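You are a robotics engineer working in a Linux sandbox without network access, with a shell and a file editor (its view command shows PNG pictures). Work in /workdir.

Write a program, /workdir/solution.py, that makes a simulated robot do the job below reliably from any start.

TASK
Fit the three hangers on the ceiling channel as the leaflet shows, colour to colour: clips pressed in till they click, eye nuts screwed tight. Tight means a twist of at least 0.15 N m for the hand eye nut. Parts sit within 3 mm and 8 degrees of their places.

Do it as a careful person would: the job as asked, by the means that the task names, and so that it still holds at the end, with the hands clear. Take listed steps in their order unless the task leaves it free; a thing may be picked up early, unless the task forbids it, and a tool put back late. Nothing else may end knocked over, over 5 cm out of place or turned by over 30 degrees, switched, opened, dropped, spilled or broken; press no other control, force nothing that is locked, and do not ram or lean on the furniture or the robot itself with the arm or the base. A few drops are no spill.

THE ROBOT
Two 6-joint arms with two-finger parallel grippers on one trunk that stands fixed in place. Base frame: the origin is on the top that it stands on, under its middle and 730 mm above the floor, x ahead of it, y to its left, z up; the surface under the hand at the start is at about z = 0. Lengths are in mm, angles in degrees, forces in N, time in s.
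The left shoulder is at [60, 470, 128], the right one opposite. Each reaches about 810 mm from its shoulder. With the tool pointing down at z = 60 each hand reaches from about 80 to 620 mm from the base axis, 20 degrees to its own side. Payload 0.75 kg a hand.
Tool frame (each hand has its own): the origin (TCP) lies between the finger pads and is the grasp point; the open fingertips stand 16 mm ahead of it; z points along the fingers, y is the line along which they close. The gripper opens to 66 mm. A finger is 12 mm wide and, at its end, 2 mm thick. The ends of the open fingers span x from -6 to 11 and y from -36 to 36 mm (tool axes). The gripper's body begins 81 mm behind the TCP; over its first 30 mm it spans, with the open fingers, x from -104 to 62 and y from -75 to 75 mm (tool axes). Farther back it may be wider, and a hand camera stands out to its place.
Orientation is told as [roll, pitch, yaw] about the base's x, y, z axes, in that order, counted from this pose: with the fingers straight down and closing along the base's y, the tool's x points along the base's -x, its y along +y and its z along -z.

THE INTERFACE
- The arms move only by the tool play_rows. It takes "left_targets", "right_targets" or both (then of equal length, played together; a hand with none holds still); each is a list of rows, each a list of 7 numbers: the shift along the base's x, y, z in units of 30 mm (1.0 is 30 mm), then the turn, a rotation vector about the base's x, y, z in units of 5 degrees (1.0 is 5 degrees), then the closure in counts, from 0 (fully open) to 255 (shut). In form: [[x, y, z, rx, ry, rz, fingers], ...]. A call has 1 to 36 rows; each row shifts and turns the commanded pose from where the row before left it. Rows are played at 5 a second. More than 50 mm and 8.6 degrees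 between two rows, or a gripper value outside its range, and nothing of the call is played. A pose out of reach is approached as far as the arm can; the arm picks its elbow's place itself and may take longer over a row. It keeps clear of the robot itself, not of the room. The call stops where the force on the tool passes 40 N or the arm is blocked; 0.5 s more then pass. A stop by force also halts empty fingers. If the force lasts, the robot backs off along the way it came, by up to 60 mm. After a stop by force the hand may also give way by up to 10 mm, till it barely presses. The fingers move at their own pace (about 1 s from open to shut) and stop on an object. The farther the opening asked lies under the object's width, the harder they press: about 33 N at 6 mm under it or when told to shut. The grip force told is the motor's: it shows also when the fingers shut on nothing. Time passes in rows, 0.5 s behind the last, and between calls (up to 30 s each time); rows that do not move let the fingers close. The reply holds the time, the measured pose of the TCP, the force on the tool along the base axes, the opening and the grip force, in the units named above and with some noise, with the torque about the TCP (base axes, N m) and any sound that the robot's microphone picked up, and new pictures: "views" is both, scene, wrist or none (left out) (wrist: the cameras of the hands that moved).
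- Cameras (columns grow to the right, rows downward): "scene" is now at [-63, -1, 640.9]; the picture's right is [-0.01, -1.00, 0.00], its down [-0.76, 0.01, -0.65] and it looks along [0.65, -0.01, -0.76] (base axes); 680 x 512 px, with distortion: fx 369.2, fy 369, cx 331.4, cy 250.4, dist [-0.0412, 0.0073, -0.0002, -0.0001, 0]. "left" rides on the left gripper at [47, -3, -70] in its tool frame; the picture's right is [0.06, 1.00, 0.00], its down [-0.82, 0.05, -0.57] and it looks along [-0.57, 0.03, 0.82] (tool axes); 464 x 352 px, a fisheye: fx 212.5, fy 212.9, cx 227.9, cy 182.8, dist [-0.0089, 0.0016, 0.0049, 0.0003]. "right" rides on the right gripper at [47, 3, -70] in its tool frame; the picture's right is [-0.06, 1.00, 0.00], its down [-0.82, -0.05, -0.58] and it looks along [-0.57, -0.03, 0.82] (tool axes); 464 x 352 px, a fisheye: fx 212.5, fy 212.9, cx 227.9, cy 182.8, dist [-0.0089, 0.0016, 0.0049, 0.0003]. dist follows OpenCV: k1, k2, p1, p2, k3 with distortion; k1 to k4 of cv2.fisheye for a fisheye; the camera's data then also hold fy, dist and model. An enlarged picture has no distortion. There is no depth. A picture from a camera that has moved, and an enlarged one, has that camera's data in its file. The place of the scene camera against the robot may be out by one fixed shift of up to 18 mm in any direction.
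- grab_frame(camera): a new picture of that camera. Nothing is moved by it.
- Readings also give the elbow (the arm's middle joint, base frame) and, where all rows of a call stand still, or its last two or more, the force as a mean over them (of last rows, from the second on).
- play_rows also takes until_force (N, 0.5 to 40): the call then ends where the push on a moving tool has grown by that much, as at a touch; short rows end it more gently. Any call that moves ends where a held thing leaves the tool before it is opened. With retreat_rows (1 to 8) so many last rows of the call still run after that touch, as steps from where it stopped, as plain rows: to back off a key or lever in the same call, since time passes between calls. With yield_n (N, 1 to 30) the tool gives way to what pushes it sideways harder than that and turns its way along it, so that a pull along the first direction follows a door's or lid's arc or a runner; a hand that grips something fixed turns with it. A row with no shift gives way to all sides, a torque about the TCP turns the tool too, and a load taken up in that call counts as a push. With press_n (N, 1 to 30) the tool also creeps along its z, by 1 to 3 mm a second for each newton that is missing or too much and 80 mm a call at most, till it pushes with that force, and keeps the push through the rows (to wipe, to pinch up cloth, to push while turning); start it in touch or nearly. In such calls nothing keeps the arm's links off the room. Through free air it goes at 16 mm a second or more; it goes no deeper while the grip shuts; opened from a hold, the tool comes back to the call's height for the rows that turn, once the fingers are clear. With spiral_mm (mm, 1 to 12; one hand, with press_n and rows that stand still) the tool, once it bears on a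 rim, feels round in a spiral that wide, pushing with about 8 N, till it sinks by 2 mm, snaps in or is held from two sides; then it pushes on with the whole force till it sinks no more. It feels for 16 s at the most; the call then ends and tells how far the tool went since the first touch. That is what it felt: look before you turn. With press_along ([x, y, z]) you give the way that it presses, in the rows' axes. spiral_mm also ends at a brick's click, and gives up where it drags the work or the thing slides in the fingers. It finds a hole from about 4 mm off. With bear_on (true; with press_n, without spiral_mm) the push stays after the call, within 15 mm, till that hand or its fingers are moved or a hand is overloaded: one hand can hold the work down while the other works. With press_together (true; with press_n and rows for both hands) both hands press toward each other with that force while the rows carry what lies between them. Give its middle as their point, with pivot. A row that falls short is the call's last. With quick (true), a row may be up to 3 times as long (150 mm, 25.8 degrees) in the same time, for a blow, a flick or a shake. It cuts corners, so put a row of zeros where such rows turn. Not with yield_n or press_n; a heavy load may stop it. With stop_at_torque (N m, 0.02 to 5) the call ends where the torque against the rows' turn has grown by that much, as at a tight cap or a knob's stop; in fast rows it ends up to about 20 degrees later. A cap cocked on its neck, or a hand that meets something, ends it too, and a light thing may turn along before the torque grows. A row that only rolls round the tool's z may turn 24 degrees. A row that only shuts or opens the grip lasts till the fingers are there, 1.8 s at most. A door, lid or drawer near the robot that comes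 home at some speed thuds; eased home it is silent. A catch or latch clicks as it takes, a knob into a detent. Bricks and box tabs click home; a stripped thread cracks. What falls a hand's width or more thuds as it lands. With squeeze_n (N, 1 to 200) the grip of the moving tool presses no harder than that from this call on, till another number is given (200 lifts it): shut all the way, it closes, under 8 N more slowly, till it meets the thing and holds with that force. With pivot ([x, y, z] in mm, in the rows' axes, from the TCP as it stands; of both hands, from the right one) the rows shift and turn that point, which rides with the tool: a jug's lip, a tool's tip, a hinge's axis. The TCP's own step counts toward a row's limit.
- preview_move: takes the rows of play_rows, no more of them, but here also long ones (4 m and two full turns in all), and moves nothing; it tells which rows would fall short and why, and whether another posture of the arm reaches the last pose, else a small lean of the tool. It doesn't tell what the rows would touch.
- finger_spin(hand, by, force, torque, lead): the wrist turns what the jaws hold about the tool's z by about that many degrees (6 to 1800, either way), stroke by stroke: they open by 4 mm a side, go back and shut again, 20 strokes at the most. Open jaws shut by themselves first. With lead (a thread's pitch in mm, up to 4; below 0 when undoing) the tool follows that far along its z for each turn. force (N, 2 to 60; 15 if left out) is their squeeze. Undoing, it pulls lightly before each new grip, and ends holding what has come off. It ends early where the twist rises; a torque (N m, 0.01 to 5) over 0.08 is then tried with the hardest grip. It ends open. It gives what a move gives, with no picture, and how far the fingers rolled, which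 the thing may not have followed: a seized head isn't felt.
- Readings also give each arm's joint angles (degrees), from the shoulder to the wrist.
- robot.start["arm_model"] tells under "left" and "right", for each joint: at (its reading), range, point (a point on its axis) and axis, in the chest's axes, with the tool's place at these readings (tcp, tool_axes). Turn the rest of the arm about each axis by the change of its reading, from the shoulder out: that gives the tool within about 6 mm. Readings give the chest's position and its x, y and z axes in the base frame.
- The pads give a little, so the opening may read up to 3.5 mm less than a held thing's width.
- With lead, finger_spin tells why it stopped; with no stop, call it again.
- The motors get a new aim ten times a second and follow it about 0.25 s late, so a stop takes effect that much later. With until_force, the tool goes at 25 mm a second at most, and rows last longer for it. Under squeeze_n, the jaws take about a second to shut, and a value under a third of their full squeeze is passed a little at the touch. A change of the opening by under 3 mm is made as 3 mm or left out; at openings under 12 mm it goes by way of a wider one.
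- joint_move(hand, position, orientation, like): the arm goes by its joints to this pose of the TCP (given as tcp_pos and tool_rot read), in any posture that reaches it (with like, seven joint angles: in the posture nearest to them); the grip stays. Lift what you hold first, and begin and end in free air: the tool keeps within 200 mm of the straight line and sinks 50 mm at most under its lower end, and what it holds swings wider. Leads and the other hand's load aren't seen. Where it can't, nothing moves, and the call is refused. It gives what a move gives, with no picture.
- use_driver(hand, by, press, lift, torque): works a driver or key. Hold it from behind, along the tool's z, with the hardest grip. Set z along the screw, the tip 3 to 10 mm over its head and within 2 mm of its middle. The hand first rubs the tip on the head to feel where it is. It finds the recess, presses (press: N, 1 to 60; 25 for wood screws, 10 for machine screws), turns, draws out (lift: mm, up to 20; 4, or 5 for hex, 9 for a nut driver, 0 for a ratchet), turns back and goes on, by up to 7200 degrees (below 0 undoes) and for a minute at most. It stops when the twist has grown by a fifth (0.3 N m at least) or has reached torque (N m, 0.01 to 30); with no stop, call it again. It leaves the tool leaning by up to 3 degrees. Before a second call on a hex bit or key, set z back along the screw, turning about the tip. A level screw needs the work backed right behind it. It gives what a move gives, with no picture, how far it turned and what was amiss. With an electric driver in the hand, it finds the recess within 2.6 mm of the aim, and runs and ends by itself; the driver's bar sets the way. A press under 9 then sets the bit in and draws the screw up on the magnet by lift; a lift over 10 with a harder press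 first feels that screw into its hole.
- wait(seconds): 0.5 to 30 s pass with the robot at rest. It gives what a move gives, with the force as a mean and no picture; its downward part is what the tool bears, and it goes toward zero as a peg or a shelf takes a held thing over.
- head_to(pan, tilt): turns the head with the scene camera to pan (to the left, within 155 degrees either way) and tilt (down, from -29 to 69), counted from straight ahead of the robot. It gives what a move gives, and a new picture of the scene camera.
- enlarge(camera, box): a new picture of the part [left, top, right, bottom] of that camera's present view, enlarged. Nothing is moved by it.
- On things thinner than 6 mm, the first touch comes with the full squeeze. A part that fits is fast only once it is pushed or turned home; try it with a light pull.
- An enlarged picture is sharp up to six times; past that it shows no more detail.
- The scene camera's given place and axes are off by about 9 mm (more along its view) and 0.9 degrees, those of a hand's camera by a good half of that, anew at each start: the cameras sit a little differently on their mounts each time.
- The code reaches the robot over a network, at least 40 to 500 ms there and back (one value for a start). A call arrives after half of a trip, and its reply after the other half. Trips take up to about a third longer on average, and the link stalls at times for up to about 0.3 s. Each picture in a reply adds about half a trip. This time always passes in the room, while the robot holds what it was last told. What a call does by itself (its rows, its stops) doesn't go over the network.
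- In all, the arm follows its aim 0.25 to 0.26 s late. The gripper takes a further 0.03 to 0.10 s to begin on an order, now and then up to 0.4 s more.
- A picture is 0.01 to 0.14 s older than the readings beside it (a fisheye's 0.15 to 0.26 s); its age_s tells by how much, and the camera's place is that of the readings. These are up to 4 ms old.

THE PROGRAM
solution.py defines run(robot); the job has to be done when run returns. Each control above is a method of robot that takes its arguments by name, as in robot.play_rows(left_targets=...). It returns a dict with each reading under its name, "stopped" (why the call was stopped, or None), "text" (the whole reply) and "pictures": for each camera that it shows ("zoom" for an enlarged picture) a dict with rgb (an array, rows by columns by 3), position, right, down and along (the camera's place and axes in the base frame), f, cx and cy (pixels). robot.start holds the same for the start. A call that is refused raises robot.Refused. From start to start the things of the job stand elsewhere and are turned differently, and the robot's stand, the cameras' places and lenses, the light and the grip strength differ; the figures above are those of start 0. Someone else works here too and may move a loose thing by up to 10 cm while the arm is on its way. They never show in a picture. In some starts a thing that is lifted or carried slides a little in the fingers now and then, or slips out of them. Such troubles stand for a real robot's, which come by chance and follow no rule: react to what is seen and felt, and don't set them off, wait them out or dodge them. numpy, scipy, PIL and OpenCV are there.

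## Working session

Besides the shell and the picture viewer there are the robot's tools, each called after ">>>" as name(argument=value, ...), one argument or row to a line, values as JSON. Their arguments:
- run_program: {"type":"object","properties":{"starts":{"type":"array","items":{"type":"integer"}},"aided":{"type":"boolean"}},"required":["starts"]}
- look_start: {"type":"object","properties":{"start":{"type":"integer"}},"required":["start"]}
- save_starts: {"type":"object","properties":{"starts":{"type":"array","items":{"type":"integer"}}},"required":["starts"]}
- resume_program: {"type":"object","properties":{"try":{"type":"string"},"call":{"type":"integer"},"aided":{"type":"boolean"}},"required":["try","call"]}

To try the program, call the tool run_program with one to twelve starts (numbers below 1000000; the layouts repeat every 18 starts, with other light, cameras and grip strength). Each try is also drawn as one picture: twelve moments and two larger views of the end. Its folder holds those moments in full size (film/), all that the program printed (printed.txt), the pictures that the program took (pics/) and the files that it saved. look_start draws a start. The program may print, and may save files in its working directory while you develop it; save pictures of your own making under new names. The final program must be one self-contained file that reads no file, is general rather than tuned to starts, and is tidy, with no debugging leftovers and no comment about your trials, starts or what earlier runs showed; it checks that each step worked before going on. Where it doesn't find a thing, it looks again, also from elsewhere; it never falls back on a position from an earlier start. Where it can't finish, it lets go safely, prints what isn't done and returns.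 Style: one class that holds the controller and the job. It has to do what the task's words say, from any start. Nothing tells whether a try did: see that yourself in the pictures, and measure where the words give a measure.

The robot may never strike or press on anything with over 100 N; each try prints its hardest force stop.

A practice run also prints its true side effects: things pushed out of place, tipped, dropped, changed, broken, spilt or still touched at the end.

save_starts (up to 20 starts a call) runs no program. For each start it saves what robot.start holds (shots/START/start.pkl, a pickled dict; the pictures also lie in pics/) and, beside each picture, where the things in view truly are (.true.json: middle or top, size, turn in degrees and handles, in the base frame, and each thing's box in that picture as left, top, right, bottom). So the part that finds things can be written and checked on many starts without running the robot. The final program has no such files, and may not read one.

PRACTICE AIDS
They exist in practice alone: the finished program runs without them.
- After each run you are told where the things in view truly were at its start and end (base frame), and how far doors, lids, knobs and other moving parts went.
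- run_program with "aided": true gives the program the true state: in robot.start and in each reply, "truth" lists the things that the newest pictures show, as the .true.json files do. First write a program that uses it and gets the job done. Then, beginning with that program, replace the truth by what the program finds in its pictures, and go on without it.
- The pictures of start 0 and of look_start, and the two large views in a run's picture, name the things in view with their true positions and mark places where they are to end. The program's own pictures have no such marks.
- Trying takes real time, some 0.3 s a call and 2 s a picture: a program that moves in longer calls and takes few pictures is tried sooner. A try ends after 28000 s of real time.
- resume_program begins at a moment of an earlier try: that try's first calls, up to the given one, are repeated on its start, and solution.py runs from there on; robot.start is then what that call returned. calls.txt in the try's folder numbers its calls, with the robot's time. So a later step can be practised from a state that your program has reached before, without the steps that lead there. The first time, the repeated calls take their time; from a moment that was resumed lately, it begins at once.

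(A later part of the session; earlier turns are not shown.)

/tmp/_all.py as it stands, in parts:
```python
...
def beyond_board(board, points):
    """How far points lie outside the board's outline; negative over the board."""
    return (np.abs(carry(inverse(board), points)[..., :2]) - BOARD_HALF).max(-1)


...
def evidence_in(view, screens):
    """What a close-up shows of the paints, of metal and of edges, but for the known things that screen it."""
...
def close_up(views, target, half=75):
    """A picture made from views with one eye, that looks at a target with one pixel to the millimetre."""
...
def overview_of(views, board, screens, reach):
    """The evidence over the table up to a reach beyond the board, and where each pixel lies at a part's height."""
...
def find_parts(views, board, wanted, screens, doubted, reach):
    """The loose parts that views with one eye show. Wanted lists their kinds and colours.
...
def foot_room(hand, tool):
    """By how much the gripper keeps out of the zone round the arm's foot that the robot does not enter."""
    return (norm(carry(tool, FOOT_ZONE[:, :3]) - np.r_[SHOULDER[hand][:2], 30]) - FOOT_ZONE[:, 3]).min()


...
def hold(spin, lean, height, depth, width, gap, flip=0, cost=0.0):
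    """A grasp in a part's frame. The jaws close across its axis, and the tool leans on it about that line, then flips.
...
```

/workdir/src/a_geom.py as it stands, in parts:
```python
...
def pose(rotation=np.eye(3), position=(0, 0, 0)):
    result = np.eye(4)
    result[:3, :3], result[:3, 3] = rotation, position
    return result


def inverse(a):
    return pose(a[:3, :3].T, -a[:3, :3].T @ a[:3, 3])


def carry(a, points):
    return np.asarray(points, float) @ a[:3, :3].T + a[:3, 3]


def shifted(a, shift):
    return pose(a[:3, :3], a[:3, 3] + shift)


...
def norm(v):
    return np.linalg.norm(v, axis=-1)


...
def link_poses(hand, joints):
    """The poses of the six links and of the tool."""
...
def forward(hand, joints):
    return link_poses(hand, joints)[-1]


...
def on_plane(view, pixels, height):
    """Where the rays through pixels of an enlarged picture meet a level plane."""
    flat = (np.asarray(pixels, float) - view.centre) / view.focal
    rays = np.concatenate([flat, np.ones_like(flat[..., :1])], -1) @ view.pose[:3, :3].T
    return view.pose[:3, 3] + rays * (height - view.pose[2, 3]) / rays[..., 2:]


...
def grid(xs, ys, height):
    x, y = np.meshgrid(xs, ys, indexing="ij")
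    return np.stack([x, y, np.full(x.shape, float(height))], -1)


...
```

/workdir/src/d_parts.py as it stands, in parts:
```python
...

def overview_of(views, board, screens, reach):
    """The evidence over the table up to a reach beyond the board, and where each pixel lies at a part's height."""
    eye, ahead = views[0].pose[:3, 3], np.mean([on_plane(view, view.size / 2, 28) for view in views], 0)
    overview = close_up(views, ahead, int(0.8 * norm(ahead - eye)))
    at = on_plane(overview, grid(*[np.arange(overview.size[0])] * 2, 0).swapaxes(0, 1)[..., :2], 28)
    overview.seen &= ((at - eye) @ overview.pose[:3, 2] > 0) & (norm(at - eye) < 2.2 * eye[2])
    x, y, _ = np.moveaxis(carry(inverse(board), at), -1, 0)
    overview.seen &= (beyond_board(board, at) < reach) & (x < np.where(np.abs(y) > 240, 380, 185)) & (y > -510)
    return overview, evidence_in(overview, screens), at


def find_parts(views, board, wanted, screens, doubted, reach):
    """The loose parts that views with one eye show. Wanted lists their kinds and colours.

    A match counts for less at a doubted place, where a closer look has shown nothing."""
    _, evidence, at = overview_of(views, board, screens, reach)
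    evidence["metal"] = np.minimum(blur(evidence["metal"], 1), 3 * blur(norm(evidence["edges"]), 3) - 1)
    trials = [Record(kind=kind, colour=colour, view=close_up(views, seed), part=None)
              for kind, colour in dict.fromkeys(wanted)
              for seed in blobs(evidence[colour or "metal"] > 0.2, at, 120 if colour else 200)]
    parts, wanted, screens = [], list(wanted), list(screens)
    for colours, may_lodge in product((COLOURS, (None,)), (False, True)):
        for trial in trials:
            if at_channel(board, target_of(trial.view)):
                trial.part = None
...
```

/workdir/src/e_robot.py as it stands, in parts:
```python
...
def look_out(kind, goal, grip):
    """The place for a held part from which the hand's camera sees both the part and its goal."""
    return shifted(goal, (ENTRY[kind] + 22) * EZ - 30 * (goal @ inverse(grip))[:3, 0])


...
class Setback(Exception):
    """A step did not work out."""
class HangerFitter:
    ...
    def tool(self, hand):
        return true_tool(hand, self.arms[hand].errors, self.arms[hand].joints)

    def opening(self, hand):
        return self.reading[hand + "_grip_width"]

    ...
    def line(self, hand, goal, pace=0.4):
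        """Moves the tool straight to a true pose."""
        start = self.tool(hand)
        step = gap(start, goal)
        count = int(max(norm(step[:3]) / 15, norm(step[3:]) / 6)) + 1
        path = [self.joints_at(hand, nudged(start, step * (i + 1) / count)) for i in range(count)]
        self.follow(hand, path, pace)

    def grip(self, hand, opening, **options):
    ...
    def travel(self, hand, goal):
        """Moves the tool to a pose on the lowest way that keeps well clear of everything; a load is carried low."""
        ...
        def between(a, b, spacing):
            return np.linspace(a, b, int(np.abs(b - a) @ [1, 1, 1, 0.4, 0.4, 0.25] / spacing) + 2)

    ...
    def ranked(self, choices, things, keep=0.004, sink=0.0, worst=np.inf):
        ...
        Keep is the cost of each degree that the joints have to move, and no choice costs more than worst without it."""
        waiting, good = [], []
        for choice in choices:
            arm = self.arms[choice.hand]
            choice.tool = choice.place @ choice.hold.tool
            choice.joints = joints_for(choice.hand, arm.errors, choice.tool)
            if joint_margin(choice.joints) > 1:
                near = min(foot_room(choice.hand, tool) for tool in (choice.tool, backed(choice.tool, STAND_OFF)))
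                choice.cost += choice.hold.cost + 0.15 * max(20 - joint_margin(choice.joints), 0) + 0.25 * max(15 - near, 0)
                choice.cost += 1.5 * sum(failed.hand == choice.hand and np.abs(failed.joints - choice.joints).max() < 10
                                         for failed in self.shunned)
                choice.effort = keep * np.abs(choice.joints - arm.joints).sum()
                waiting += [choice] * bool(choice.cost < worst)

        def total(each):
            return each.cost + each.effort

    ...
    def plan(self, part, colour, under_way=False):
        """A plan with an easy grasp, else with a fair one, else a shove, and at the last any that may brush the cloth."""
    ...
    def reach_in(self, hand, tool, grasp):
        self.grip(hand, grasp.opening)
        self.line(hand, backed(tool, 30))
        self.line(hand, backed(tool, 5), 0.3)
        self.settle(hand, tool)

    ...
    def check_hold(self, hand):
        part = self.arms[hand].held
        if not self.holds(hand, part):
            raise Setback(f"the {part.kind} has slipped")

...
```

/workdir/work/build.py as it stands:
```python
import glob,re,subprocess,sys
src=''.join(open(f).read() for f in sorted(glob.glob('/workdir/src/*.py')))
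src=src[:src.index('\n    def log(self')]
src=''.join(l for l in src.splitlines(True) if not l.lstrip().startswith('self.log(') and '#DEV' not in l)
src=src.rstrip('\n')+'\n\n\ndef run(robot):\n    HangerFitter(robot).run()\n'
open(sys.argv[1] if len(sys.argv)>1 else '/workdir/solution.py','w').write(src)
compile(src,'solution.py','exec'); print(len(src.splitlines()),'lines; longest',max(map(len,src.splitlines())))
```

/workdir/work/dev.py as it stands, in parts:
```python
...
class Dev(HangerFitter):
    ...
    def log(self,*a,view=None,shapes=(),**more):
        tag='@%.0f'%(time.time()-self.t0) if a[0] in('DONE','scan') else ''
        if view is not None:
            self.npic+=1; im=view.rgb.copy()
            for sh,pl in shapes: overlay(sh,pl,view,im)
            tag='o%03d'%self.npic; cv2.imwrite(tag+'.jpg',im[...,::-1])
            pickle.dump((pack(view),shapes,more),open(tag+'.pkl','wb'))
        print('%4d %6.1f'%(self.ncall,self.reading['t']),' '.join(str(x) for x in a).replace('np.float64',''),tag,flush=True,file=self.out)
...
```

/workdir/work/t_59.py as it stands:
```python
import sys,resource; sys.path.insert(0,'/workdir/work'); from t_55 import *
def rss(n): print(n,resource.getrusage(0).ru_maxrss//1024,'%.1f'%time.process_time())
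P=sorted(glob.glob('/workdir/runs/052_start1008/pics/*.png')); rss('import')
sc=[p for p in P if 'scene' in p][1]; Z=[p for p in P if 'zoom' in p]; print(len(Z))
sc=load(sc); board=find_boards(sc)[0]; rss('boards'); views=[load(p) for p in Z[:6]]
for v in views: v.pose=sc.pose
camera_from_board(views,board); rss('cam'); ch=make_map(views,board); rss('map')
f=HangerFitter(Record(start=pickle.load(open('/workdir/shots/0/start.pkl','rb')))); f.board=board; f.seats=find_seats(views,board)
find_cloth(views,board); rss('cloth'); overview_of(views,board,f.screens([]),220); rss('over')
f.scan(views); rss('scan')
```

```bash
cd /workdir && cat > /tmp/e.py <<'EOF'
import sys; sys.path.insert(0,'work'); from ed import *
between(P,'def overview_of(','def find_parts(','''def overview_of(views, board, reach):
    """One picture of the table up to a reach beyond the board, and where each of its pixels lies at a part's height."""
    eye, ahead = views[0].pose[:3, 3], np.mean([on_plane(view, view.size / 2, 28) for view in views], 0)
    overview = close_up(views, ahead, int(0.8 * norm(ahead - eye)))
    _, top, _, height = cv2.boundingRect(overview.seen.astype(np.uint8))
    rows = np.arange(max(top - 32, 0), min(top + height + 32, overview.size[1]))
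    at = on_plane(overview, grid(np.arange(overview.size[0]), rows, 0).swapaxes(0, 1)[..., :2], 28)
    overview.smooth, overview.seen = overview.smooth[rows], overview.seen[rows]
    overview.size[1], overview.centre[1] = len(rows), overview.centre[1] - rows[0]
    overview.seen &= ((at - eye) @ overview.pose[:3, 2] > 0) & (norm(at - eye) < 2.2 * eye[2])
    x, y, _ = np.moveaxis(carry(inverse(board), at), -1, 0)
    overview.seen &= (beyond_board(board, at) < reach) & (x < np.where(np.abs(y) > 240, 380, 185)) & (y > -510)
    return overview, at


''')
sub(P,'''    _, evidence, at = overview_of(views, board, screens, reach)
''','''    overview, at = overview_of(views, board, reach)
    evidence = evidence_in(overview, screens)
''')
EOF
python3 /tmp/e.py; sed -i 's/overview_of(views,board,f.screens(\[\]),220)/overview_of(views,board,220)/' work/t_59.py; echo 'print([(p.kind,p.colour,centre_of(p).round(),round(p.fit,2)) for p in f.parts])' >> work/t_59.py; OMP_NUM_THREADS=1 python3 -u work/t_59.py; grep -h "scan" runs/052_start1008/log.txt | head -3 | cut -c1-600; cat work/dev.py; cat work/devsol.py; cat work/devdrop.py
```

```text
import 90 0.3
19
boards 115 1.0
cam 140 1.2
map 222 1.7
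cloth 223 1.9
over 278 2.6
scan 290 25.3
[('damper', 'green', array([475.,   4.,  30.]), np.float64(0.7)), ('damper', 'red', array([ 481., -236.,   28.]), np.float64(0.68)), ('clip', 'red', array([443., 152.,  36.]), np.float64(0.67)), ('clip', 'green', array([204., 183.,  36.]), np.float64(0.64)), ('damper', 'blue', array([493., -82.,  28.]), np.float64(0.58)), ('clip', 'blue', array([415., 365.,  29.]), np.float64(0.54)), ('nut', None, array([ 355., -343.,   23.]), np.float64(0.63)), ('nut', None, array([ 388., -434.,   23.]), np.float64(0.55)), ('nut', None, array([ 239., -329.,   23.]), np.float64(0.48))]
  17   12.2 scan damper green [476.   4.] 0 0.74; clip red [443. 152.] 81 0.66; clip green [204. 183.] 81 0.65; damper red [ 481. -236.] 0 0.65; damper blue [492. -82.] 87 0.60; clip blue [415. 365.] 0 0.53; nut None [ 355. -343.] 94 0.63; nut None [ 388. -434.] 94 0.56; nut None [ 239. -329.] 98 0.49; @577
import sys,os; sys.path.insert(0,'/workdir/work')
from fitdims import *
class Dev(HangerFitter):
    ncall=0; npic=0; out=open('log.txt','a')
    def call(self,name,**a):
        self.ncall+=1
        t=time.time()
        try: return super().call(name,**a)
        finally: w=self.wall.setdefault(name,[0,0]); w[0]+=1; w[1]+=time.time()-t
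    wall={}; t0=time.time()
    def run(self):
        super().run(); self.log('WALL %.0f cpu %.0f rss %d'%(time.time()-self.t0,time.process_time(),__import__('resource').getrusage(0).ru_maxrss/1024),{k:(n,round(t)) for k,(n,t) in self.wall.items()})
    def log(self,*a,view=None,shapes=(),**more):
        tag='@%.0f'%(time.time()-self.t0) if a[0] in('DONE','scan') else ''
        if view is not None:
            self.npic+=1; im=view.rgb.copy()
            for sh,pl in shapes: overlay(sh,pl,view,im)
            tag='o%03d'%self.npic; cv2.imwrite(tag+'.jpg',im[...,::-1])
            pickle.dump((pack(view),shapes,more),open(tag+'.pkl','wb'))
        print('%4d %6.1f'%(self.ncall,self.reading['t']),' '.join(str(x) for x in a).replace('np.float64',''),tag,flush=True,file=self.out)
    def save(self,name):
        d={k:v for k,v in vars(self).items() if k not in('robot','reading')}
        pickle.dump(d,open(f'ck_{name}.pkl','wb')); print('CHECKPOINT',name,self.ncall)
    @classmethod
    def restore(cls,robot,path):
        s=cls.__new__(cls); vars(s).update(pickle.load(open('/workdir/runs/'+path,'rb'))); s.robot=robot; s.reading=robot.start
        return s
def bare(robot):
    s=Dev.__new__(Dev); s.robot=robot; s.reading=robot.start; s.heard=''; s.arms={}; s.parts=[]
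    for h in HANDS:
        s.arms[h]=Record(closure=255 if robot.start[h+'_grasp_force']>3 else 0,errors=np.zeros(21),sightings=[],held=None); s.take_reading(h); s.guess_command(h)
    return s
import sys; sys.path.insert(0,'/workdir/work')
from dev import *
def run(robot):
    Dev(robot).run()
import sys; sys.path.insert(0,'/workdir/work')
from dev import *
class Dropper(Dev):
    """Practice only: lets parts fall over the channel to exercise the recovery."""
    def pick(self,part,plan):
        super().pick(part,plan)
        if not hasattr(self,'rng'): self.rng=np.random.default_rng(int(abs(self.robot.start['right_tcp_pos'][0]*1000))); self.drops={}
        if self.drops.get(part.kind,0)>=2 or self.rng.random()>0.6: return
        hand=plan.hand; tool=self.tool(hand); at=tool@part.grip; c=carry(at,middle_of(SHAPES[part.kind]))
        low=carry(at,corners_of(SHAPES[part.kind]))[:,2].min()
        for _ in range(40):
            p=carry(self.board,(CHANNEL_X+self.rng.uniform(-28,28),self.rng.uniform(-170,170),0)); p[2]=c[2]-low+self.rng.uniform(55,85)
            goal=pose(turn(EZ,self.rng.uniform(-40,40)),p)@pose(position=-c)@tool
            q=joints_for(hand,self.arms[hand].errors,goal)
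            if joint_margin(q)>8 and clearance(self.floor+self.things(but=part),*self.moving_points(hand,q))>12: break
        else: return
        self.travel(hand,goal); self.drops[part.kind]=self.drops.get(part.kind,0)+1
        self.arms[hand].held=None; self.grip(hand,66); self.arms[hand].held=part
        self.log('DROP',part.kind,part.colour,p.round(),'tilt %d'%tilt_of(at)); self.dropped=True
        self.lose(hand)
    def scan(self,views):
        super().scan(views)
        self.nscan=getattr(self,'nscan',0)+1
        r=self.call('grab_frame',camera='scene'); T=r.get('truth') or []
        T=T['things'] if isinstance(T,dict) else T
        T=[t for t in T if t['name'].split()[-1] in SHAPES]
        B=[t for t in (r.get('truth') or []) if isinstance(t,dict)]
        self.log('truth',*['%s %s %s;'%(t['name'],np.round(t['centre']),t.get('tilt')) for t in T if at_channel(self.board,np.array(t['centre']))])
        pickle.dump(({k:v for k,v in vars(self).items() if k not in('robot','reading','chart','parts','trying','shunned','arms')},
                     [Record(kind=p.kind,colour=p.colour,on=p.on,place=p.place) for p in self.parts],[pack(v) for v in views],r.get('truth')),open('scan%02d.pkl'%self.nscan,'wb'))
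def run(robot):
    Dropper(robot).run()
```

```bash
cd /workdir && cat > solution.py <<'EOF'
import sys; sys.path.insert(0,'/workdir/work')
from dev import *
class Done(Exception): pass
class Catcher(Dev):
    """Practice only: takes a standing clip by its stud, as after a slip, to exercise the recovery."""
    faked=0
    def pick(self,part,plan):
        if self.faked>=2 or part.kind!='clip' or plan.action!='fit': return super().pick(part,plan)
        self.faked+=1; hand=plan.hand; up=22 if self.faked==1 else 30
        self.reach_in(hand,shifted(plan.tool,up*EZ),plan.hold)
        self.grip(hand,0,squeeze_n=200)
        part.hold,part.grip=plan.hold,inverse(plan.hold.tool); self.arms[hand].held=part
        self.log('FAKE',self.opening(hand))
        self.line(hand,shifted(self.tool(hand),HOVER*EZ))
        if self.faked==2:
            self.travel(hand,look_out('clip',plan.goal,part.grip)@inverse(part.grip)@pose(position=-30*EZ))
        self.check_hold(hand)
    def fit_all(self,kind):
        super().fit_all(kind); raise Setback('enough')
def run(robot):
    Catcher(robot).run()
EOF
```

```text
(no output)
```

>>> run_program(
  starts=[43,63,5,12],
  aided=true,
)

```text
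start 43: the program ran to its end; ended at 1091 s after 467 calls; force stops 0; side effects: none; picture: runs/053_start43/film.png
truly, at the start (base frame, mm): rubber damper middle [464.0, -11.0, 28.0], turned -178.0 degrees; rubber damper middle [378.0, 109.0, 28.0], turned -174.0 degrees; rubber damper middle [434.0, -244.0, 28.0], turned -102.0 degrees; hanger clip middle [209.0, 76.0, 36.0], turned 91.0 degrees; hand eye nut middle [213.0, -274.0, 22.0], turned 153.0 degrees; hanger clip middle [456.0, 224.0, 36.0], turned 60.0 degrees; hand eye nut middle [453.0, -413.0, 22.0], turned -35.0 degrees; hanger clip middle [389.0, 213.0, 36.0], turned -69.0 degrees; hand eye nut middle [393.0, -363.0, 22.0], turned -90.0 degrees; orange work t-shirt middle [542.0, 449.0, 44.0], its own corners (two of the hem, then the upper outer ends) [[550.0, 355.0, 4.0], [523.0, 459.0, 2.0], [671.0, 368.0, 12.0], [483.0, 380.0, 1.0]], the middle of its top edge [574.0, 559.0, 4.0], 12% lying open; ceiling channel middle [278.0, -93.0, 24.0], turned -90.0 degrees; hanger kit board middle [348.0, -93.0, 14.0], turned -90.0 degrees
truly, at the end (base frame, mm): rubber damper middle [464.0, -11.0, 28.0], turned -178.0 degrees; rubber damper middle [378.0, 109.0, 28.0], turned -174.0 degrees; rubber damper middle [434.0, -244.0, 28.0], turned -102.0 degrees; hanger clip middle [278.0, 17.0, 46.0], turned 89.0 degrees; hand eye nut middle [213.0, -274.0, 22.0], turned 153.0 degrees; hanger clip middle [278.0, -93.0, 46.0], turned 90.0 degrees; hand eye nut middle [453.0, -413.0, 22.0], turned -35.0 degrees; hanger clip middle [278.0, -203.0, 46.0], turned 91.0 degrees; hand eye nut middle [393.0, -363.0, 22.0], turned -90.0 degrees; orange work t-shirt middle [542.0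, 449.0, 44.0], its own corners (two of the hem, then the upper outer ends) [[550.0, 355.0, 4.0], [523.0, 459.0, 2.0], [671.0, 368.0, 12.0], [483.0, 380.0, 1.0]], the middle of its top edge [574.0, 559.0, 4.0], 12% lying open
green clip: the clip has slipped
the clip is out of the fingers
blue clip: the clip is no longer where it was seen
red clip: the clip has slipped
the clip is out of the fingers
red clip: the clip is no longer where it was seen
red clip: the clip does not show between the fingers as it should
red clip: the arm does not get where it is sent
drawing back: the arm does not get where it is sent
red clip: the arm does not get where it is sent
drawing back: the arm does not get where it is sent
red clip: the arm does not get where it is sent
stopping: enough
not done: green damper, blue damper, red damper, green nut, blue nut, red nut

start 63: the program ran to its end; ended at 649 s after 333 calls; force stops 0; side effects: none; picture: runs/053_start63/film.png
truly, at the start (base frame, mm): rubber damper middle [428.0, -150.0, 28.0], turned -100.0 degrees; rubber damper middle [457.0, 55.0, 28.0], turned -122.0 degrees; rubber damper middle [364.0, -2.0, 28.0], turned 23.0 degrees; hanger clip middle [259.0, 133.0, 36.0], turned 147.0 degrees; hand eye nut middle [185.0, -349.0, 18.0], turned -136.0 degrees; hanger clip middle [325.0, 333.0, 35.0], turned 126.0 degrees; hand eye nut middle [404.0, -379.0, 22.0], turned -114.0 degrees; hanger clip middle [329.0, 172.0, 36.0], turned -167.0 degrees; hand eye nut middle [481.0, -369.0, 22.0], turned 93.0 degrees; orange work t-shirt middle [542.0, 449.0, 44.0], its own corners (two of the hem, then the upper outer ends) [[550.0, 355.0, 4.0], [523.0, 459.0, 2.0], [671.0, 368.0, 12.0], [483.0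, 380.0, 1.0]], the middle of its top edge [574.0, 559.0, 4.0], 12% lying open; ceiling channel middle [278.0, -93.0, 24.0], turned -90.0 degrees; hanger kit board middle [348.0, -93.0, 14.0], turned -90.0 degrees; hanger leaflet middle [620.0, -93.0, 133.0], turned -90.0 degrees
truly, at the end (base frame, mm): rubber damper middle [428.0, -150.0, 28.0], turned -100.0 degrees; rubber damper middle [457.0, 55.0, 28.0], turned -122.0 degrees; rubber damper middle [364.0, -2.0, 28.0], turned 23.0 degrees; hanger clip middle [278.0, 17.0, 46.0], turned 90.0 degrees; hand eye nut middle [185.0, -349.0, 18.0], turned -136.0 degrees; hanger clip middle [278.0, -93.0, 46.0], turned 90.0 degrees; hand eye nut middle [404.0, -379.0, 22.0], turned -114.0 degrees; hanger clip middle [278.0, -203.0, 46.0], turned 90.0 degrees; hand eye nut middle [481.0, -369.0, 22.0], turned 93.0 degrees; orange work t-shirt middle [542.0, 449.0, 43.0], its own corners (two of the hem, then the upper outer ends) [[550.0, 355.0, 3.0], [523.0, 459.0, 2.0], [671.0, 368.0, 12.0], [483.0, 380.0, 1.0]], the middle of its top edge [574.0, 559.0, 4.0], 12% lying open
blue clip: the clip has slipped
red clip: the clip has slipped
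the clip is out of the fingers
red clip: the clip has slipped
stopping: enough
not done: green damper, blue damper, red damper, green nut, blue nut, red nut

start 5: the program ran to its end; ended at 518 s after 254 calls; force stops 0; side effects: none; picture: runs/053_start5/film.png
truly, at the start (base frame, mm): rubber damper middle [431.0, -197.0, 28.0], turned 150.0 degrees; rubber damper middle [468.0, -141.0, 28.0], turned -35.0 degrees; rubber damper middle [365.0, -52.0, 28.0], turned -4.0 degrees; hanger clip middle [183.0, 153.0, 36.0], turned -113.0 degrees; hand eye nut middle [191.0, -363.0, 22.0], turned 4.0 degrees; hanger clip middle [365.0, 303.0, 36.0], turned -154.0 degrees; hand eye nut middle [325.0, -363.0, 22.0], turned 116.0 degrees; hanger clip middle [328.0, 197.0, 36.0], turned 155.0 degrees; hand eye nut middle [455.0, -347.0, 22.0], turned 138.0 degrees; orange work t-shirt middle [542.0, 449.0, 44.0], its own corners (two of the hem, then the upper outer ends) [[550.0, 355.0, 4.0], [523.0, 459.0, 2.0], [671.0, 368.0, 12.0], [483.0, 380.0, 1.0]], the middle of its top edge [574.0, 559.0, 4.0], 12% lying open; ceiling channel middle [278.0, -93.0, 24.0], turned -90.0 degrees; hanger kit board middle [348.0, -93.0, 14.0], turned -90.0 degrees
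truly, at the end (base frame, mm): rubber damper middle [431.0, -197.0, 28.0], turned 150.0 degrees; rubber damper middle [468.0, -141.0, 28.0], turned -35.0 degrees; rubber damper middle [365.0, -52.0, 28.0], turned -4.0 degrees; hanger clip middle [278.0, 17.0, 46.0], turned -90.0 degrees; hand eye nut middle [191.0, -363.0, 22.0], turned 4.0 degrees; hanger clip middle [278.0, -93.0, 46.0], turned 90.0 degrees; hand eye nut middle [325.0, -363.0, 22.0], turned 116.0 degrees; hanger clip middle [278.0, -203.0, 46.0], turned -91.0 degrees; hand eye nut middle [455.0, -347.0, 22.0], turned 138.0 degrees; orange work t-shirt middle [542.0, 449.0, 44.0], its own corners (two of the hem, then the upper outer ends) [[550.0, 355.0, 4.0], [523.0, 459.0, 2.0], [671.0, 368.0, 12.0], [483.0, 380.0, 1.0]], the middle of its top edge [574.0, 559.0, 4.0], 12% lying open
blue clip: the clip has slipped
stopping: enough
not done: green damper, blue damper, red damper, green nut, blue nut, red nut

start 12: the program ran to its end; ended at 1021 s after 418 calls; force stops 0; side effects: none; picture: runs/053_start12/film.png
truly, at the start (base frame, mm): rubber damper middle [408.0, 88.0, 28.0], turned -166.0 degrees; rubber damper middle [337.0, -87.0, 28.0], turned -17.0 degrees; rubber damper middle [421.0, 6.0, 28.0], turned -33.0 degrees; hanger clip middle [162.0, 82.0, 29.0], turned 108.0 degrees; hand eye nut middle [180.0, -205.0, 17.0], turned 108.0 degrees; hanger clip middle [455.0, 245.0, 36.0], turned -130.0 degrees; hand eye nut middle [349.0, -340.0, 22.0], turned -2.0 degrees; hanger clip middle [353.0, 172.0, 36.0], turned 79.0 degrees; hand eye nut middle [380.0, -479.0, 22.0], turned 69.0 degrees; orange work t-shirt middle [542.0, 449.0, 44.0],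 its own corners (two of the hem, then the upper outer ends) [[550.0, 355.0, 4.0], [523.0, 459.0, 2.0], [671.0, 368.0, 12.0], [483.0, 380.0, 1.0]], the middle of its top edge [574.0, 559.0, 4.0], 12% lying open; ceiling channel middle [278.0, -93.0, 24.0], turned -90.0 degrees; hanger kit board middle [348.0, -93.0, 14.0], turned -90.0 degrees
truly, at the end (base frame, mm): rubber damper middle [408.0, 88.0, 28.0], turned -166.0 degrees; rubber damper middle [337.0, -87.0, 28.0], turned -17.0 degrees; rubber damper middle [421.0, 6.0, 28.0], turned -33.0 degrees; hanger clip middle [278.0, 17.0, 46.0], turned 90.0 degrees; hand eye nut middle [180.0, -205.0, 17.0], turned 110.0 degrees; hanger clip middle [278.0, -93.0, 46.0], turned -90.0 degrees; hand eye nut middle [349.0, -340.0, 22.0], turned -2.0 degrees; hanger clip middle [278.0, -203.0, 46.0], turned 90.0 degrees; hand eye nut middle [380.0, -479.0, 22.0], turned 69.0 degrees; orange work t-shirt middle [542.0, 449.0, 44.0], its own corners (two of the hem, then the upper outer ends) [[550.0, 355.0, 4.0], [523.0, 459.0, 2.0], [671.0, 368.0, 12.0], [483.0, 380.0, 1.0]], the middle of its top edge [574.0, 559.0, 4.0], 12% lying open
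green clip: the clip has slipped
the clip is out of the fingers
blue clip: the clip has slipped
red clip: the clip has slipped
the clip is out of the fingers
red clip: the clip has slipped
the clip is out of the fingers
red clip: the clip has slipped
blue clip: the clip has slipped
drawing back: the clip has slipped
the clip is out of the fingers
stopping: enough
not done: green damper, blue damper, red damper, green nut, blue nut, red nut
```

```bash
cd /workdir; for s in 43 63 5 12; do echo == $s; grep -n -E "FAKE|SETBACK|STOPPED|set down|DONE|WALL" runs/053_start$s/log.txt | cut -c1-170; done
```

```text
== 43
33:  52  116.2 set down [-0.63  1.58  0.41  0.32 -0.04  0.24] 
40:  66  136.2 FAKE 37.6 
41:  67  137.8 STOPPED stopped in row 6 (left hand): the held thing left the tool; the commanded pose is now the measured one [-0.3, 0.0, -1.2] [-0.07, -0.01, 0.0] 
42:  67  137.8 SETBACK clip green the clip has slipped 
50:  82  184.1 SETBACK clip blue the clip is no longer where it was seen 
68: 113  262.9 set down [1.79 2.82 0.32 0.47 0.27 0.34] 
90: 143  336.1 FAKE 4.8 
92: 145  340.4 STOPPED stopped in row 9 (right hand): the held thing left the tool; the commanded pose is now the measured one [-1.4, -2.2, 0.1] [0.04, 0.01, 0.03] 
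93: 145  340.4 SETBACK clip red the clip has slipped 
121: 187  431.2 DONE clip green @600
136: 208  464.9 set down [-1.01  2.31  0.11  0.61 -0.02 -0.22] 
162: 243  528.3 DONE clip blue @704
167: 248  535.6 SETBACK clip red the clip is no longer where it was seen 
185: 278  608.9 SETBACK clip red the clip does not show between the fingers as it should 
197: 293  627.9 set down [ -4.03 -16.69   2.12  -3.44   1.01  -0.38] 
211: 323  708.4 SETBACK clip red the arm does not get where it is sent 
219: 347  791.6 SETBACK clip red the arm does not get where it is sent 
224: 365  862.9 SETBACK clip red the arm does not get where it is sent 
246: 403  978.9 set down [-0.59 -1.73  0.69 -0.06 -0.11  0.09] 
260: 426 1016.6 set down [ 0.74 -1.73  1.23 -0.68 -0.47  0.18] 
289: 464 1079.7 DONE clip red @1389
291: 467 1091.1 WALL 1399 cpu 338 rss 331 {'joint_move': (7, 5), 'play_rows': (330, 933), 'head_to': (1, 2), 'enlarge': (89, 67), 'grab_frame': (40, 32)} 
== 63
34:  52  119.8 set down [-0.58  1.94  0.45  0.45 -0.14 -0.21] 
41:  66  141.1 FAKE 37.7 
58:  84  167.1 DONE clip green @241
72: 105  203.4 set down [0.35 1.53 0.5  0.18 0.08 0.05] 
94: 135  277.7 FAKE 4.7 
96: 137  284.0 SETBACK clip blue the clip has slipped 
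102: 146  296.0 set down [-1.89 -2.92 29.73 -0.84  0.76 -0.18] 
120: 179  368.5 set down [ 0.14  1.93  0.7   0.24  0.03 -0.04] 
130: 196  402.1 STOPPED stopped in row 7 (right hand): the held thing left the tool; the commanded pose is now the measured one [1.7, 3.4, -0.2] [-0.03, 0.04, 0.0] 
131: 196  402.1 SETBACK clip red the clip has slipped 
160: 240  487.5 DONE clip blue @872
176: 263  528.2 set down [ 0.33 -2.25  0.35 -0.53 -0.3   0.19] 
184: 278  551.3 STOPPED stopped in row 7 (right hand): the held thing left the tool; the commanded pose is now the measured one [0.2, -0.7, 0.0] [0.02, 0.04, 0.0] 
185: 278  551.3 SETBACK clip red the clip has slipped 
189: 285  561.4 set down [ 0.39  0.86 41.79  0.36 -0.34 -0.07] 
220: 331  642.8 DONE clip red @1081
222: 333  649.3 WALL 1086 cpu 115 rss 324 {'joint_move': (4, 3), 'play_rows': (245, 855), 'head_to': (1, 2), 'enlarge': (51, 56), 'grab_frame': (32, 28)} 
== 5
34:  53  120.1 set down [-0.69  1.34  0.77  0.12  0.26  0.17] 
41:  67  141.9 FAKE 37.7 
59:  86  173.2 DONE clip green @236
74: 108  216.5 set down [-0.03  1.2   1.45  0.11 -0.13 -0.03] 
97: 140  301.3 FAKE 4.8 
99: 142  306.7 SETBACK clip blue the clip has slipped 
105: 151  319.9 set down [-0.48 -2.99 32.46 -0.84  0.02 -0.23] 
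124: 186  398.9 set down [-1.12  2.02  1.21  0.17  0.61  0.1 ] 
151: 222  465.4 DONE clip red @576
175: 252  510.1 DONE clip blue @631
177: 254  517.5 WALL 636 cpu 63 rss 315 {'joint_move': (2, 1), 'play_rows': (190, 489), 'head_to': (1, 2), 'enlarge': (34, 37), 'grab_frame': (27, 25)} 
== 12
26:  44  111.8 FAKE 37.6 
28:  46  116.7 STOPPED stopped in row 6 (left hand): the held thing left the tool; the commanded pose is now the measured one [0.6, -0.8, 0.4] [-0.04, 0.01, -0.02] 
29:  46  116.7 SETBACK clip green the clip has slipped 
45:  78  202.2 set down [ 0.06  2.09  0.76  0.32  0.5  -0.03] 
67: 108  285.4 FAKE 4.8 
69: 110  292.3 SETBACK clip blue the clip has slipped 
74: 118  306.1 set down [-2.46 -1.11 34.56 -0.24  0.65  0.07] 
87: 144  372.9 STOPPED stopped in row 14 (left hand): the held thing left the tool; the commanded pose is now the measured one [-1.4, 1.2, -0.6] [0.08, -0.01, 0.04] 
88: 144  372.9 SETBACK clip red the clip has slipped 
99: 168  445.7 STOPPED stopped in row 6 (right hand): the held thing left the tool; the commanded pose is now the measured one [0.9, 0.1, -1.3] [0.0, -0.02, 0.02] 
100: 168  445.7 SETBACK clip red the clip has slipped 
113: 195  529.8 STOPPED stopped in row 7 (left hand): the held thing left the tool; the commanded pose is now the measured one [-0.2, 0.4, -0.4] [-0.05, -0.03, -0.02] 
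114: 195  529.8 SETBACK clip red the clip has slipped 
121: 205  545.9 set down [-1.67  3.5  28.99  0.87  1.18 -0.04] 
141: 238  632.2 set down [ 0.41 -1.81 -0.04 -0.14  0.07 -0.01] 
156: 262  684.2 set down [-0.59 -1.66  1.   -0.07  0.05  0.15] 
182: 296  755.1 DONE clip green @926
193: 312  792.0 STOPPED stopped in row 7 (right hand): the held thing left the tool; the commanded pose is now the measured one [-0.4, 0.1, -0.1] [0.03, -0.03, -0.03] 
194: 312  792.0 SETBACK clip blue the clip has slipped 
195: 314  795.0 STOPPED stopped in row 5 (right hand): the held thing left the tool; the commanded pose is now the measured one [0.0, 0.3, -2.0] [0.08, 0.01, 0.01] 
226: 360  897.3 DONE clip blue @1107
242: 383  948.3 set down [-0.33  2.43  1.34  0.52 -0.17 -0.14] 
267: 416 1013.8 DONE clip red @1244
269: 418 1020.5 WALL 1250 cpu 201 rss 337 {'joint_move': (7, 6), 'play_rows': (305, 902), 'head_to': (1, 2), 'enlarge': (71, 80), 'grab_frame': (34, 34)} 
```

```bash
cd /workdir && sed -n '163,250p' runs/053_start43/log.txt | grep -v "hop\|press" | cut -c1-230; sed -n '300,330p' runs/053_start43/calls.txt | cut -c1-200
```

```text
 243  528.3 plan clip None shove 3 right 7.5 [  49.   11.  120.   32.   58. -118.] [-44.   0.   0.] [ 194. -142.   16.] 
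 245  531.3   travel right 2 [(-3.7), 0.0] [10.5 18. ] [  45.73    6.76  116.67   29.29   66.09 -115.75] False 
 247  535.6 sight right [ 0.04 -0.2  -1.87  0.01  0.51 -0.05] [ 0.08 -0.04 -1.43  0.01  0.4  -0.03] 
 248  535.6 inspect clip [14.41  0.05  5.01] tilt 81.7 fit 0.13 o016
 248  535.6 SETBACK clip red the clip is no longer where it was seen 
 249  538.9   travel right 1 [0.0] [18 18] [-23.87 -22.25 102.41   2.39 100.44 -22.19] False 
 256  546.5 scan damper blue [372. 131.] 0 0.79; damper green [458.  11.] 0 0.71; damper red [ 428. -222.] 0 0.70; clip red [ 163. -142.] 0 0.33; nut None [ 206. -253.] 100 0.65; nut None [ 387. -342.] 94 0.51; nut None [ 448. -39
 256  546.5 plan clip None shove 3 right 7.6 [ 49.  11. 120.  32.  58.  62.] [-44.   0.   0.] [ 194. -142.   16.] 
 258  578.0   travel right 1 [0.0] [18 18] [ 45.72   6.66 116.66  29.22  66.12  64.27] False 
 260  583.0 sight right [-0.24 -0.31 -0.33  0.04  0.23  0.07] [-0.14 -0.17 -0.2   0.04  0.17  0.05] 
 261  583.0 inspect clip [-1.69  2.73  2.53] tilt 0.6 fit 0.43 o017
 261  583.0 plan clip red stage 1 right 0.0 1.3 [ 69.   7. 123.   3.  51.  55.] [ 75.   6. 125.   2.  50.  76.] [ 132. -141.   -0.] w 38 
 263  586.4   travel right 1 [0.0] [18.  14.8] [ 69.27   2.07 118.95   3.09  59.83  55.54] False 
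 265  590.2 sight right [0.11 0.25 0.35 0.07 0.14 0.05] [0.09 0.19 0.28 0.05 0.12 0.04] 
 266  590.2 inspect clip [ 0.82 -0.5  -1.36] tilt 0.5 fit 0.43 o018
 266  590.2 plan clip red stage 1 right 1.6 2.9 [ 69.   8. 123.   3.  51.  54.] [ 75.   6. 125.   2.  50.  46.] [ 132. -141.   -0.] w 38 
 274  604.5 closed 39.2 32.8 [-0.87 -1.78 -0.77 -0.35  0.17 -0.37] 
 275  606.5   travel right 1 [0.0] [18 18] [ 74.34   1.06 121.8    2.39  57.8   46.04] True 
 277  608.9 sight right [ 0.1   0.31  0.55  0.23  0.26 -0.13] [ 0.13  0.22  0.45  0.19  0.24 -0.12] 
 278  608.9 grip clip [-0.43 -0.05 -0.4   0.18 -0.12 -0.18] -0.01 o019
 278  608.9 SETBACK clip red the clip does not show between the fingers as it should 
 281  613.9   travel right 1 [0.0] [18 18] [ 70.22 -10.74 135.2    2.38  56.19  41.91] True 
 293  627.9 set down [ -4.03 -16.69   2.12  -3.44   1.01  -0.38] 
 296  633.1   travel right 1 [0.0] [18 18] [-23.82 -22.24 102.41   2.37 100.46 -22.13] False 
 303  637.9 scan damper blue [372. 131.] 0 0.78; damper red [ 428. -222.] 0 0.71; damper green [458.  11.] 0 0.71; clip red [ 104. -243.] 81 0.44; nut None [ 206. -253.] 100 0.66; nut None [ 387. -342.] 94 0.52; nut None [ 448. -3
 303  637.9 plan clip red stage 1 right 1.7 2.0 [ 96. -18. 159. -48.  34. -76.] [106.  15. 136. -54.  65. 149.] [ 132. -176.   -0.] w 40 
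 305  670.4   travel right 1 [0.0] [18.  15.5] [103.65 -30.   157.07 -35.98  47.99 -84.6 ] False 
 308  681.4 sight right [-0.08  0.26  0.23  0.38  0.32  0.06] [0.03 0.18 0.06 0.26 0.27 0.03] 
 309  681.4 inspect clip [ 0.3  -0.84 -1.61] tilt 81.8 fit 0.47 o020
 309  681.4 plan clip red stage 1 right 2.9 3.2 [ 98. -21. 159. -45.  37. -78.] [110.  10. 142. -51.  66. 152.] [ 132. -211.   -0.] w 40 
 320  702.4 closed 0.0 23.4 [25.62 -5.51 -0.62 -3.51  7.35 -5.19] 
 323  708.4 SETBACK clip red the arm does not get where it is sent 
 327  714.9   travel right 1 [0.0] [18 18] [-23.83 -22.21 102.39   2.39 100.5  -22.15] False 
 335  725.8 scan damper blue [372. 131.] 0 0.79; damper green [458.  11.] 0 0.72; damper red [ 428. -222.] 0 0.70; clip red [ 100. -206.] 80 0.61; nut None [ 206. -253.] 100 0.65; nut None [ 387. -342.] 94 0.52; nut None [ 448. -3
 335  725.8 plan clip red stage 1 right 3.7 2.1 [  83.  -16.  157.  -31.   13. -133.] [104.  19. 128. -54.  67. 146.] [ 132. -141.   -0.] w 40 
 337  757.8   travel right 5 [(-10.6), (-14.4), (-7.7), (-2.1), 0.0] [18.   5.7] [  85.18  -30.24  156.89  -15.85   27.37 -146.93] False 
 342  786.3 sight right [-0.95 -1.06  0.28  0.43 -0.1   0.03] [-0.79 -0.88  0.16  0.31 -0.1   0.01] 
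 343  786.3 inspect clip [ 0.44 -0.61 -1.36] tilt 81.0 fit 0.65 o021
 343  786.3 plan clip red stage 1 right 6.7 2.8 [  83.  -18.  158.  -26.   14. -138.] [  49.    6.  151.   92.   48. -148.] [ 104. -141.   -0.] w 40 
 347  791.6 SETBACK clip red the arm does not get where it is sent 
 351  798.4   travel right 3 [(-2.6), (-5.5), 0.0] [13.4 18. ] [-23.85 -22.17 102.29   2.4  100.59 -22.17] False 
 359  811.4 scan damper blue [372. 131.] 0 0.79; damper green [458.  11.] 0 0.72; damper red [ 428. -222.] 0 0.71; clip red [ 100. -206.] 80 0.61; nut None [ 206. -253.] 100 0.65; nut None [ 387. -342.] 94 0.52; nut None [ 448. -3
 359  811.4 plan clip red stage 1 right 5.1 2.1 [  83.  -16.  157.  -31.   14. -133.] [104.  19. 128. -54.  67. 145.] [ 132. -141.   -0.] w 40 
 361  843.0   travel right 5 [(-10.4), (-14.2), (-7.9), (-2.3), 0.0] [18.  6.] [  85.17  -30.25  156.83  -15.77   27.51 -147.02] False 
 365  862.9 SETBACK clip red the arm does not get where it is sent 
 366  863.7   travel right 1 [0.0] [18 18] [-23.85 -22.17 102.29   2.4  100.59 -22.17] False 
 375  885.2 scan damper blue [372. 131.] 0 0.79; damper green [458.  11.] 0 0.71; damper red [ 428. -222.] 0 0.70; clip red [ 100. -206.] 80 0.61; nut None [ 206. -253.] 100 0.65; nut None [ 387. -342.] 94 0.54; nut None [ 448. -3
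 375  885.2 plan clip red stage 1 right 1.9 1.8 [  58.   -9.  153.   76.   24. -104.] [ 77.  25. 110.  -6.  90.  -8.] [ 132. -211.   -0.] w 40 
 375  885.2 plan clip red stage 2 right 2.4 3.7 [ 79.  -9. 145.  -1.  35.  14.] [ 70.  -3. 137.  11.  37. -33.] [ 128. -148.   17.] w 40 
 377  917.7   travel right 1 [0.0] [18.  17.3] [ 79.06 -18.13 141.88  -0.08  46.28  14.08] False 
 379  922.9 sight right [0.62 0.12 0.33 0.07 0.29 0.13] [0.57 0.07 0.27 0.07 0.28 0.12] 
 380  922.9 inspect clip [-0.25 -0.01 -0.17] tilt 81.0 fit 0.65 o022
 380  922.9 plan clip red stage 1 right 6.6 2.1 [  83.  -16.  157.  -33.   14. -131.] [104.   9. 146. -82.  50. 149.] [ 132. -141.   -0.] w 40 
 382  926.2   travel right 5 [(-10.2), (-14.1), (-7.8), (-2.2), 0.0] [16.7  6.2] [  85.71  -30.15  156.86  -16.86   27.61 -145.73] False 
 387  953.0 sight right [-0.17 -0.84 -0.06  0.34  0.08 -0.03] [-0.11 -0.75 -0.09  0.28  0.07 -0.03] 
 388  953.0 inspect clip [ 0.55 -0.57 -0.98] tilt 80.9 fit 0.64 o023
 388  953.0 plan clip red stage 1 right 0.0 1.3 [ 95.   3. 140. -50.  49. -52.] [  49.    5.  145.   80.   43. -136.] [ 132. -141.   -0.] w 40 
 388  953.0 plan clip red stage 2 right 3.3 3.1 [  80.  -14.  152.   -8.   22. -158.] [ 84.  -1. 138. -29.  43. -79.] [ 160. -172.   17.] w 40 
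 396  967.6 closed 38.8 32.9 [-0.2   1.41  1.33  0.05 -0.17  0.05] 
 397  969.6   travel right 1 [0.0] [18 18] [ 84.67  -7.03 134.68 -24.36  50.62 -85.16] True 
 399  974.2 sight right [ 0.9   0.05 -0.37  0.08  0.48  0.11] [ 0.82  0.07 -0.36  0.06  0.45  0.1 ] 
 400  974.2 grip clip [ 1.49  0.09 -1.61  0.06  0.89  0.11] 0.87 o024
 403  978.9 set down [-0.59 -1.73  0.69 -0.06 -0.11  0.09] 
 405  982.3 plan clip red stage 1 right 0.0 1.3 [ 95.   2. 141. -50.  49. -52.] [  48.   15.  129.   55.   61. -138.] [ 132. -141.   -0.] w 40 
 407  984.3   travel right 1 [0.0] [14.3 12.3] [101.1   -4.3  138.6  -42.19  57.48 -56.85] False 
 409  986.9 sight right [0.57 0.23 0.05 0.08 0.25 0.07] [ 0.43  0.17 -0.01  0.05  0.19  0.06] 
 410  986.9 inspect clip [-1.1  -0.55 -1.25] tilt 81.9 fit 0.66 o025
300 638.2 s enlarge
301 638.3 s enlarge
302 638.4 s enlarge
303 638.5 s enlarge
304 669.2 s play_rows
305 670.4 s play_rows
306 678.3 s play_rows
307 681.4 s play_rows
308 681.5 s grab_frame
309 682.1 s enlarge
310 683.7 s play_rows
311 684.7 s play_rows
312 685.9 s play_rows
313 686.9 s play_rows
314 689.5 s play_rows
315 691.9 s play_rows
316 694.4 s play_rows
317 697.0 s play_rows
318 699.7 s play_rows
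319 700.6 s play_rows
320 702.4 s play_rows
321 704.2 s play_rows
322 706.4 s play_rows
323 708.4 s play_rows
324 710.5 s play_rows
325 712.1 s play_rows
326 712.9 s joint_move
327 714.9 s play_rows
328 722.8 s play_rows
329 725.8 s play_rows
330 725.9 s enlarge
```

```bash
cd /workdir && cat > /tmp/t.py <<'EOF'
import sys; sys.path.insert(0,'/workdir/work'); from lib import *
for n,q in dict(stall1=[98,-21,159,-45,37,-78],look1=[103.65,-30,157.07,-35.98,47.99,-84.6],stall2=[83,-18,158,-26,14,-138],look2=[85.18,-30.24,156.89,-15.85,27.37,-146.93],ok=[80,-14,152,-8,22,-158],ok2=[95,2,141,-50,49,-52]).items():
    t=forward('right',np.array(q,float)); print(n,t[:3,3],t[:3,2],round(foot_room('right',t),1),norm(carry(t,FOOT_ZONE[:,:3])-np.r_[SHOULDER['right'][:2],30])-FOOT_ZONE[:,3], [l[:3,3].round() for l in link_poses('right',np.array(q,float))[2:6]])
EOF
OMP_NUM_THREADS=1 python3 /tmp/t.py; cat runs/053_start43/printed.txt | head -20; ls runs/053_start43 | head -80 | tr '\n' ' '
```

```text
stall1 [ 117.38 -267.66   31.09] [ 0.39  0.28 -0.88] 3.2 [ 3.17 36.52 86.31 10.65] [array([  67., -521.,  429.]), array([  49., -389.,  281.]), array([  39., -323.,  206.]), array([  80., -294.,  115.])]
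look1 [ 103.37 -279.17   60.37] [ 0.38  0.27 -0.88] 13.0 [12.96 27.47 78.71 22.04] [array([  83., -566.,  418.]), array([  46., -411.,  297.]), array([  27., -333.,  237.]), array([  67., -305.,  144.])]
stall2 [ 111.25 -226.38   25.56] [ 0.16  0.44 -0.88] -10.7 [ 15.95  89.84 106.1  -10.75] [array([  56., -506.,  432.]), array([  71., -378.,  279.]), array([  79., -314.,  202.]), array([  96., -268.,  109.])]
look2 [ 104.36 -242.31   61.37] [ 0.16  0.44 -0.88] -2.9 [22.65 77.89 95.69 -2.86] [array([  52., -569.,  417.]), array([  65., -409.,  298.]), array([  72., -329.,  238.]), array([  89., -284.,  145.])]
ok [ 114.5  -220.89   23.38] [ 0.11  0.33 -0.94] 8.6 [ 36.14  98.85 114.51   8.6 ] [array([  57., -485.,  433.]), array([  81., -353.,  285.]), array([  92., -287.,  211.]), array([ 104., -252.,  112.])]
ok2 [ 153.05 -208.89   23.21] [ 0.58  0.06 -0.82] 79.1 [ 79.07  95.87 162.5  112.7 ] [array([  54., -400.,  426.]), array([  43., -280.,  266.]), array([  38., -220.,  186.]), array([  98., -214.,  101.])]
green clip: the clip has slipped
the clip is out of the fingers
blue clip: the clip is no longer where it was seen
red clip: the clip has slipped
the clip is out of the fingers
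red clip: the clip is no longer where it was seen
red clip: the clip does not show between the fingers as it should
red clip: the arm does not get where it is sent
drawing back: the arm does not get where it is sent
red clip: the arm does not get where it is sent
drawing back: the arm does not get where it is sent
red clip: the arm does not get where it is sent
stopping: enough
not done: green damper, blue damper, red damper, green nut, blue nut, red nut
calls.txt film film.png log.txt o001.jpg o001.pkl o002.jpg o002.pkl o003.jpg o003.pkl o004.jpg o004.pkl o005.jpg o005.pkl o006.jpg o006.pkl o007.jpg o007.pkl o008.jpg o008.pkl o009.jpg o009.pkl o010.jpg o010.pkl o011.jpg o011.pkl o012.jpg o012.pkl o013.jpg o013.pkl o014.jpg o014.pkl o015.jpg o015.pkl o016.jpg o016.pkl o017.jpg o017.pkl o018.jpg o018.pkl o019.jpg o019.pkl o020.jpg o020.pkl o021.jpg o021.pkl o022.jpg o022.pkl o023.jpg o023.pkl o024.jpg o024.pkl o025.jpg o025.pkl o026.jpg o026.pkl o027.jpg o027.pkl o028.jpg o028.pkl o029.jpg o029.pkl pics printed.txt solution.py 
```

```bash
cd /workdir && python3 - <<'EOF'
import sys; sys.path.insert(0,'work'); from ed import *
sub(E,"+ 0.25 * max(15 - near, 0)","+ 0.8 * max(13 - near, 0)")
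EOF
python3 work/build.py && cp solution.py work/cand_054.py && grep -n -i -E "log\(|#DEV|debug|open\(|pickle|start [0-9]|truth" solution.py; python3 -m pyflakes solution.py 2>&1 | head
```

```text
2134 lines; longest 128
203:    light = np.log(colours.mean(-1) + 6) * valid
219:    return np.log(colours + 4) @ [-1, 2, -1]
504:    slope = np.gradient(np.log(profile + 12), axis=1)
624:    r, g, b = np.moveaxis(np.log(colours + 6), -1, 0)
640:    evidence, light = paint_evidence(view.smooth), np.log(view.smooth + 12)
641:    around = np.log(cv2.medianBlur(view.smooth.astype(np.uint8), 61) + 12.0)
781:    field = blur(edge_field(np.log(view.smooth + 12), 0.04) * (view.hidden == 0)[..., None], 0.7 * scale)
903:    colours = np.log(mosaic([view], carry(foot, grid(np.arange(30, 90), np.arange(-340, 341), 0)[..., ::-1]))[0] + 6)
python3.13: No module named pyflakes
```

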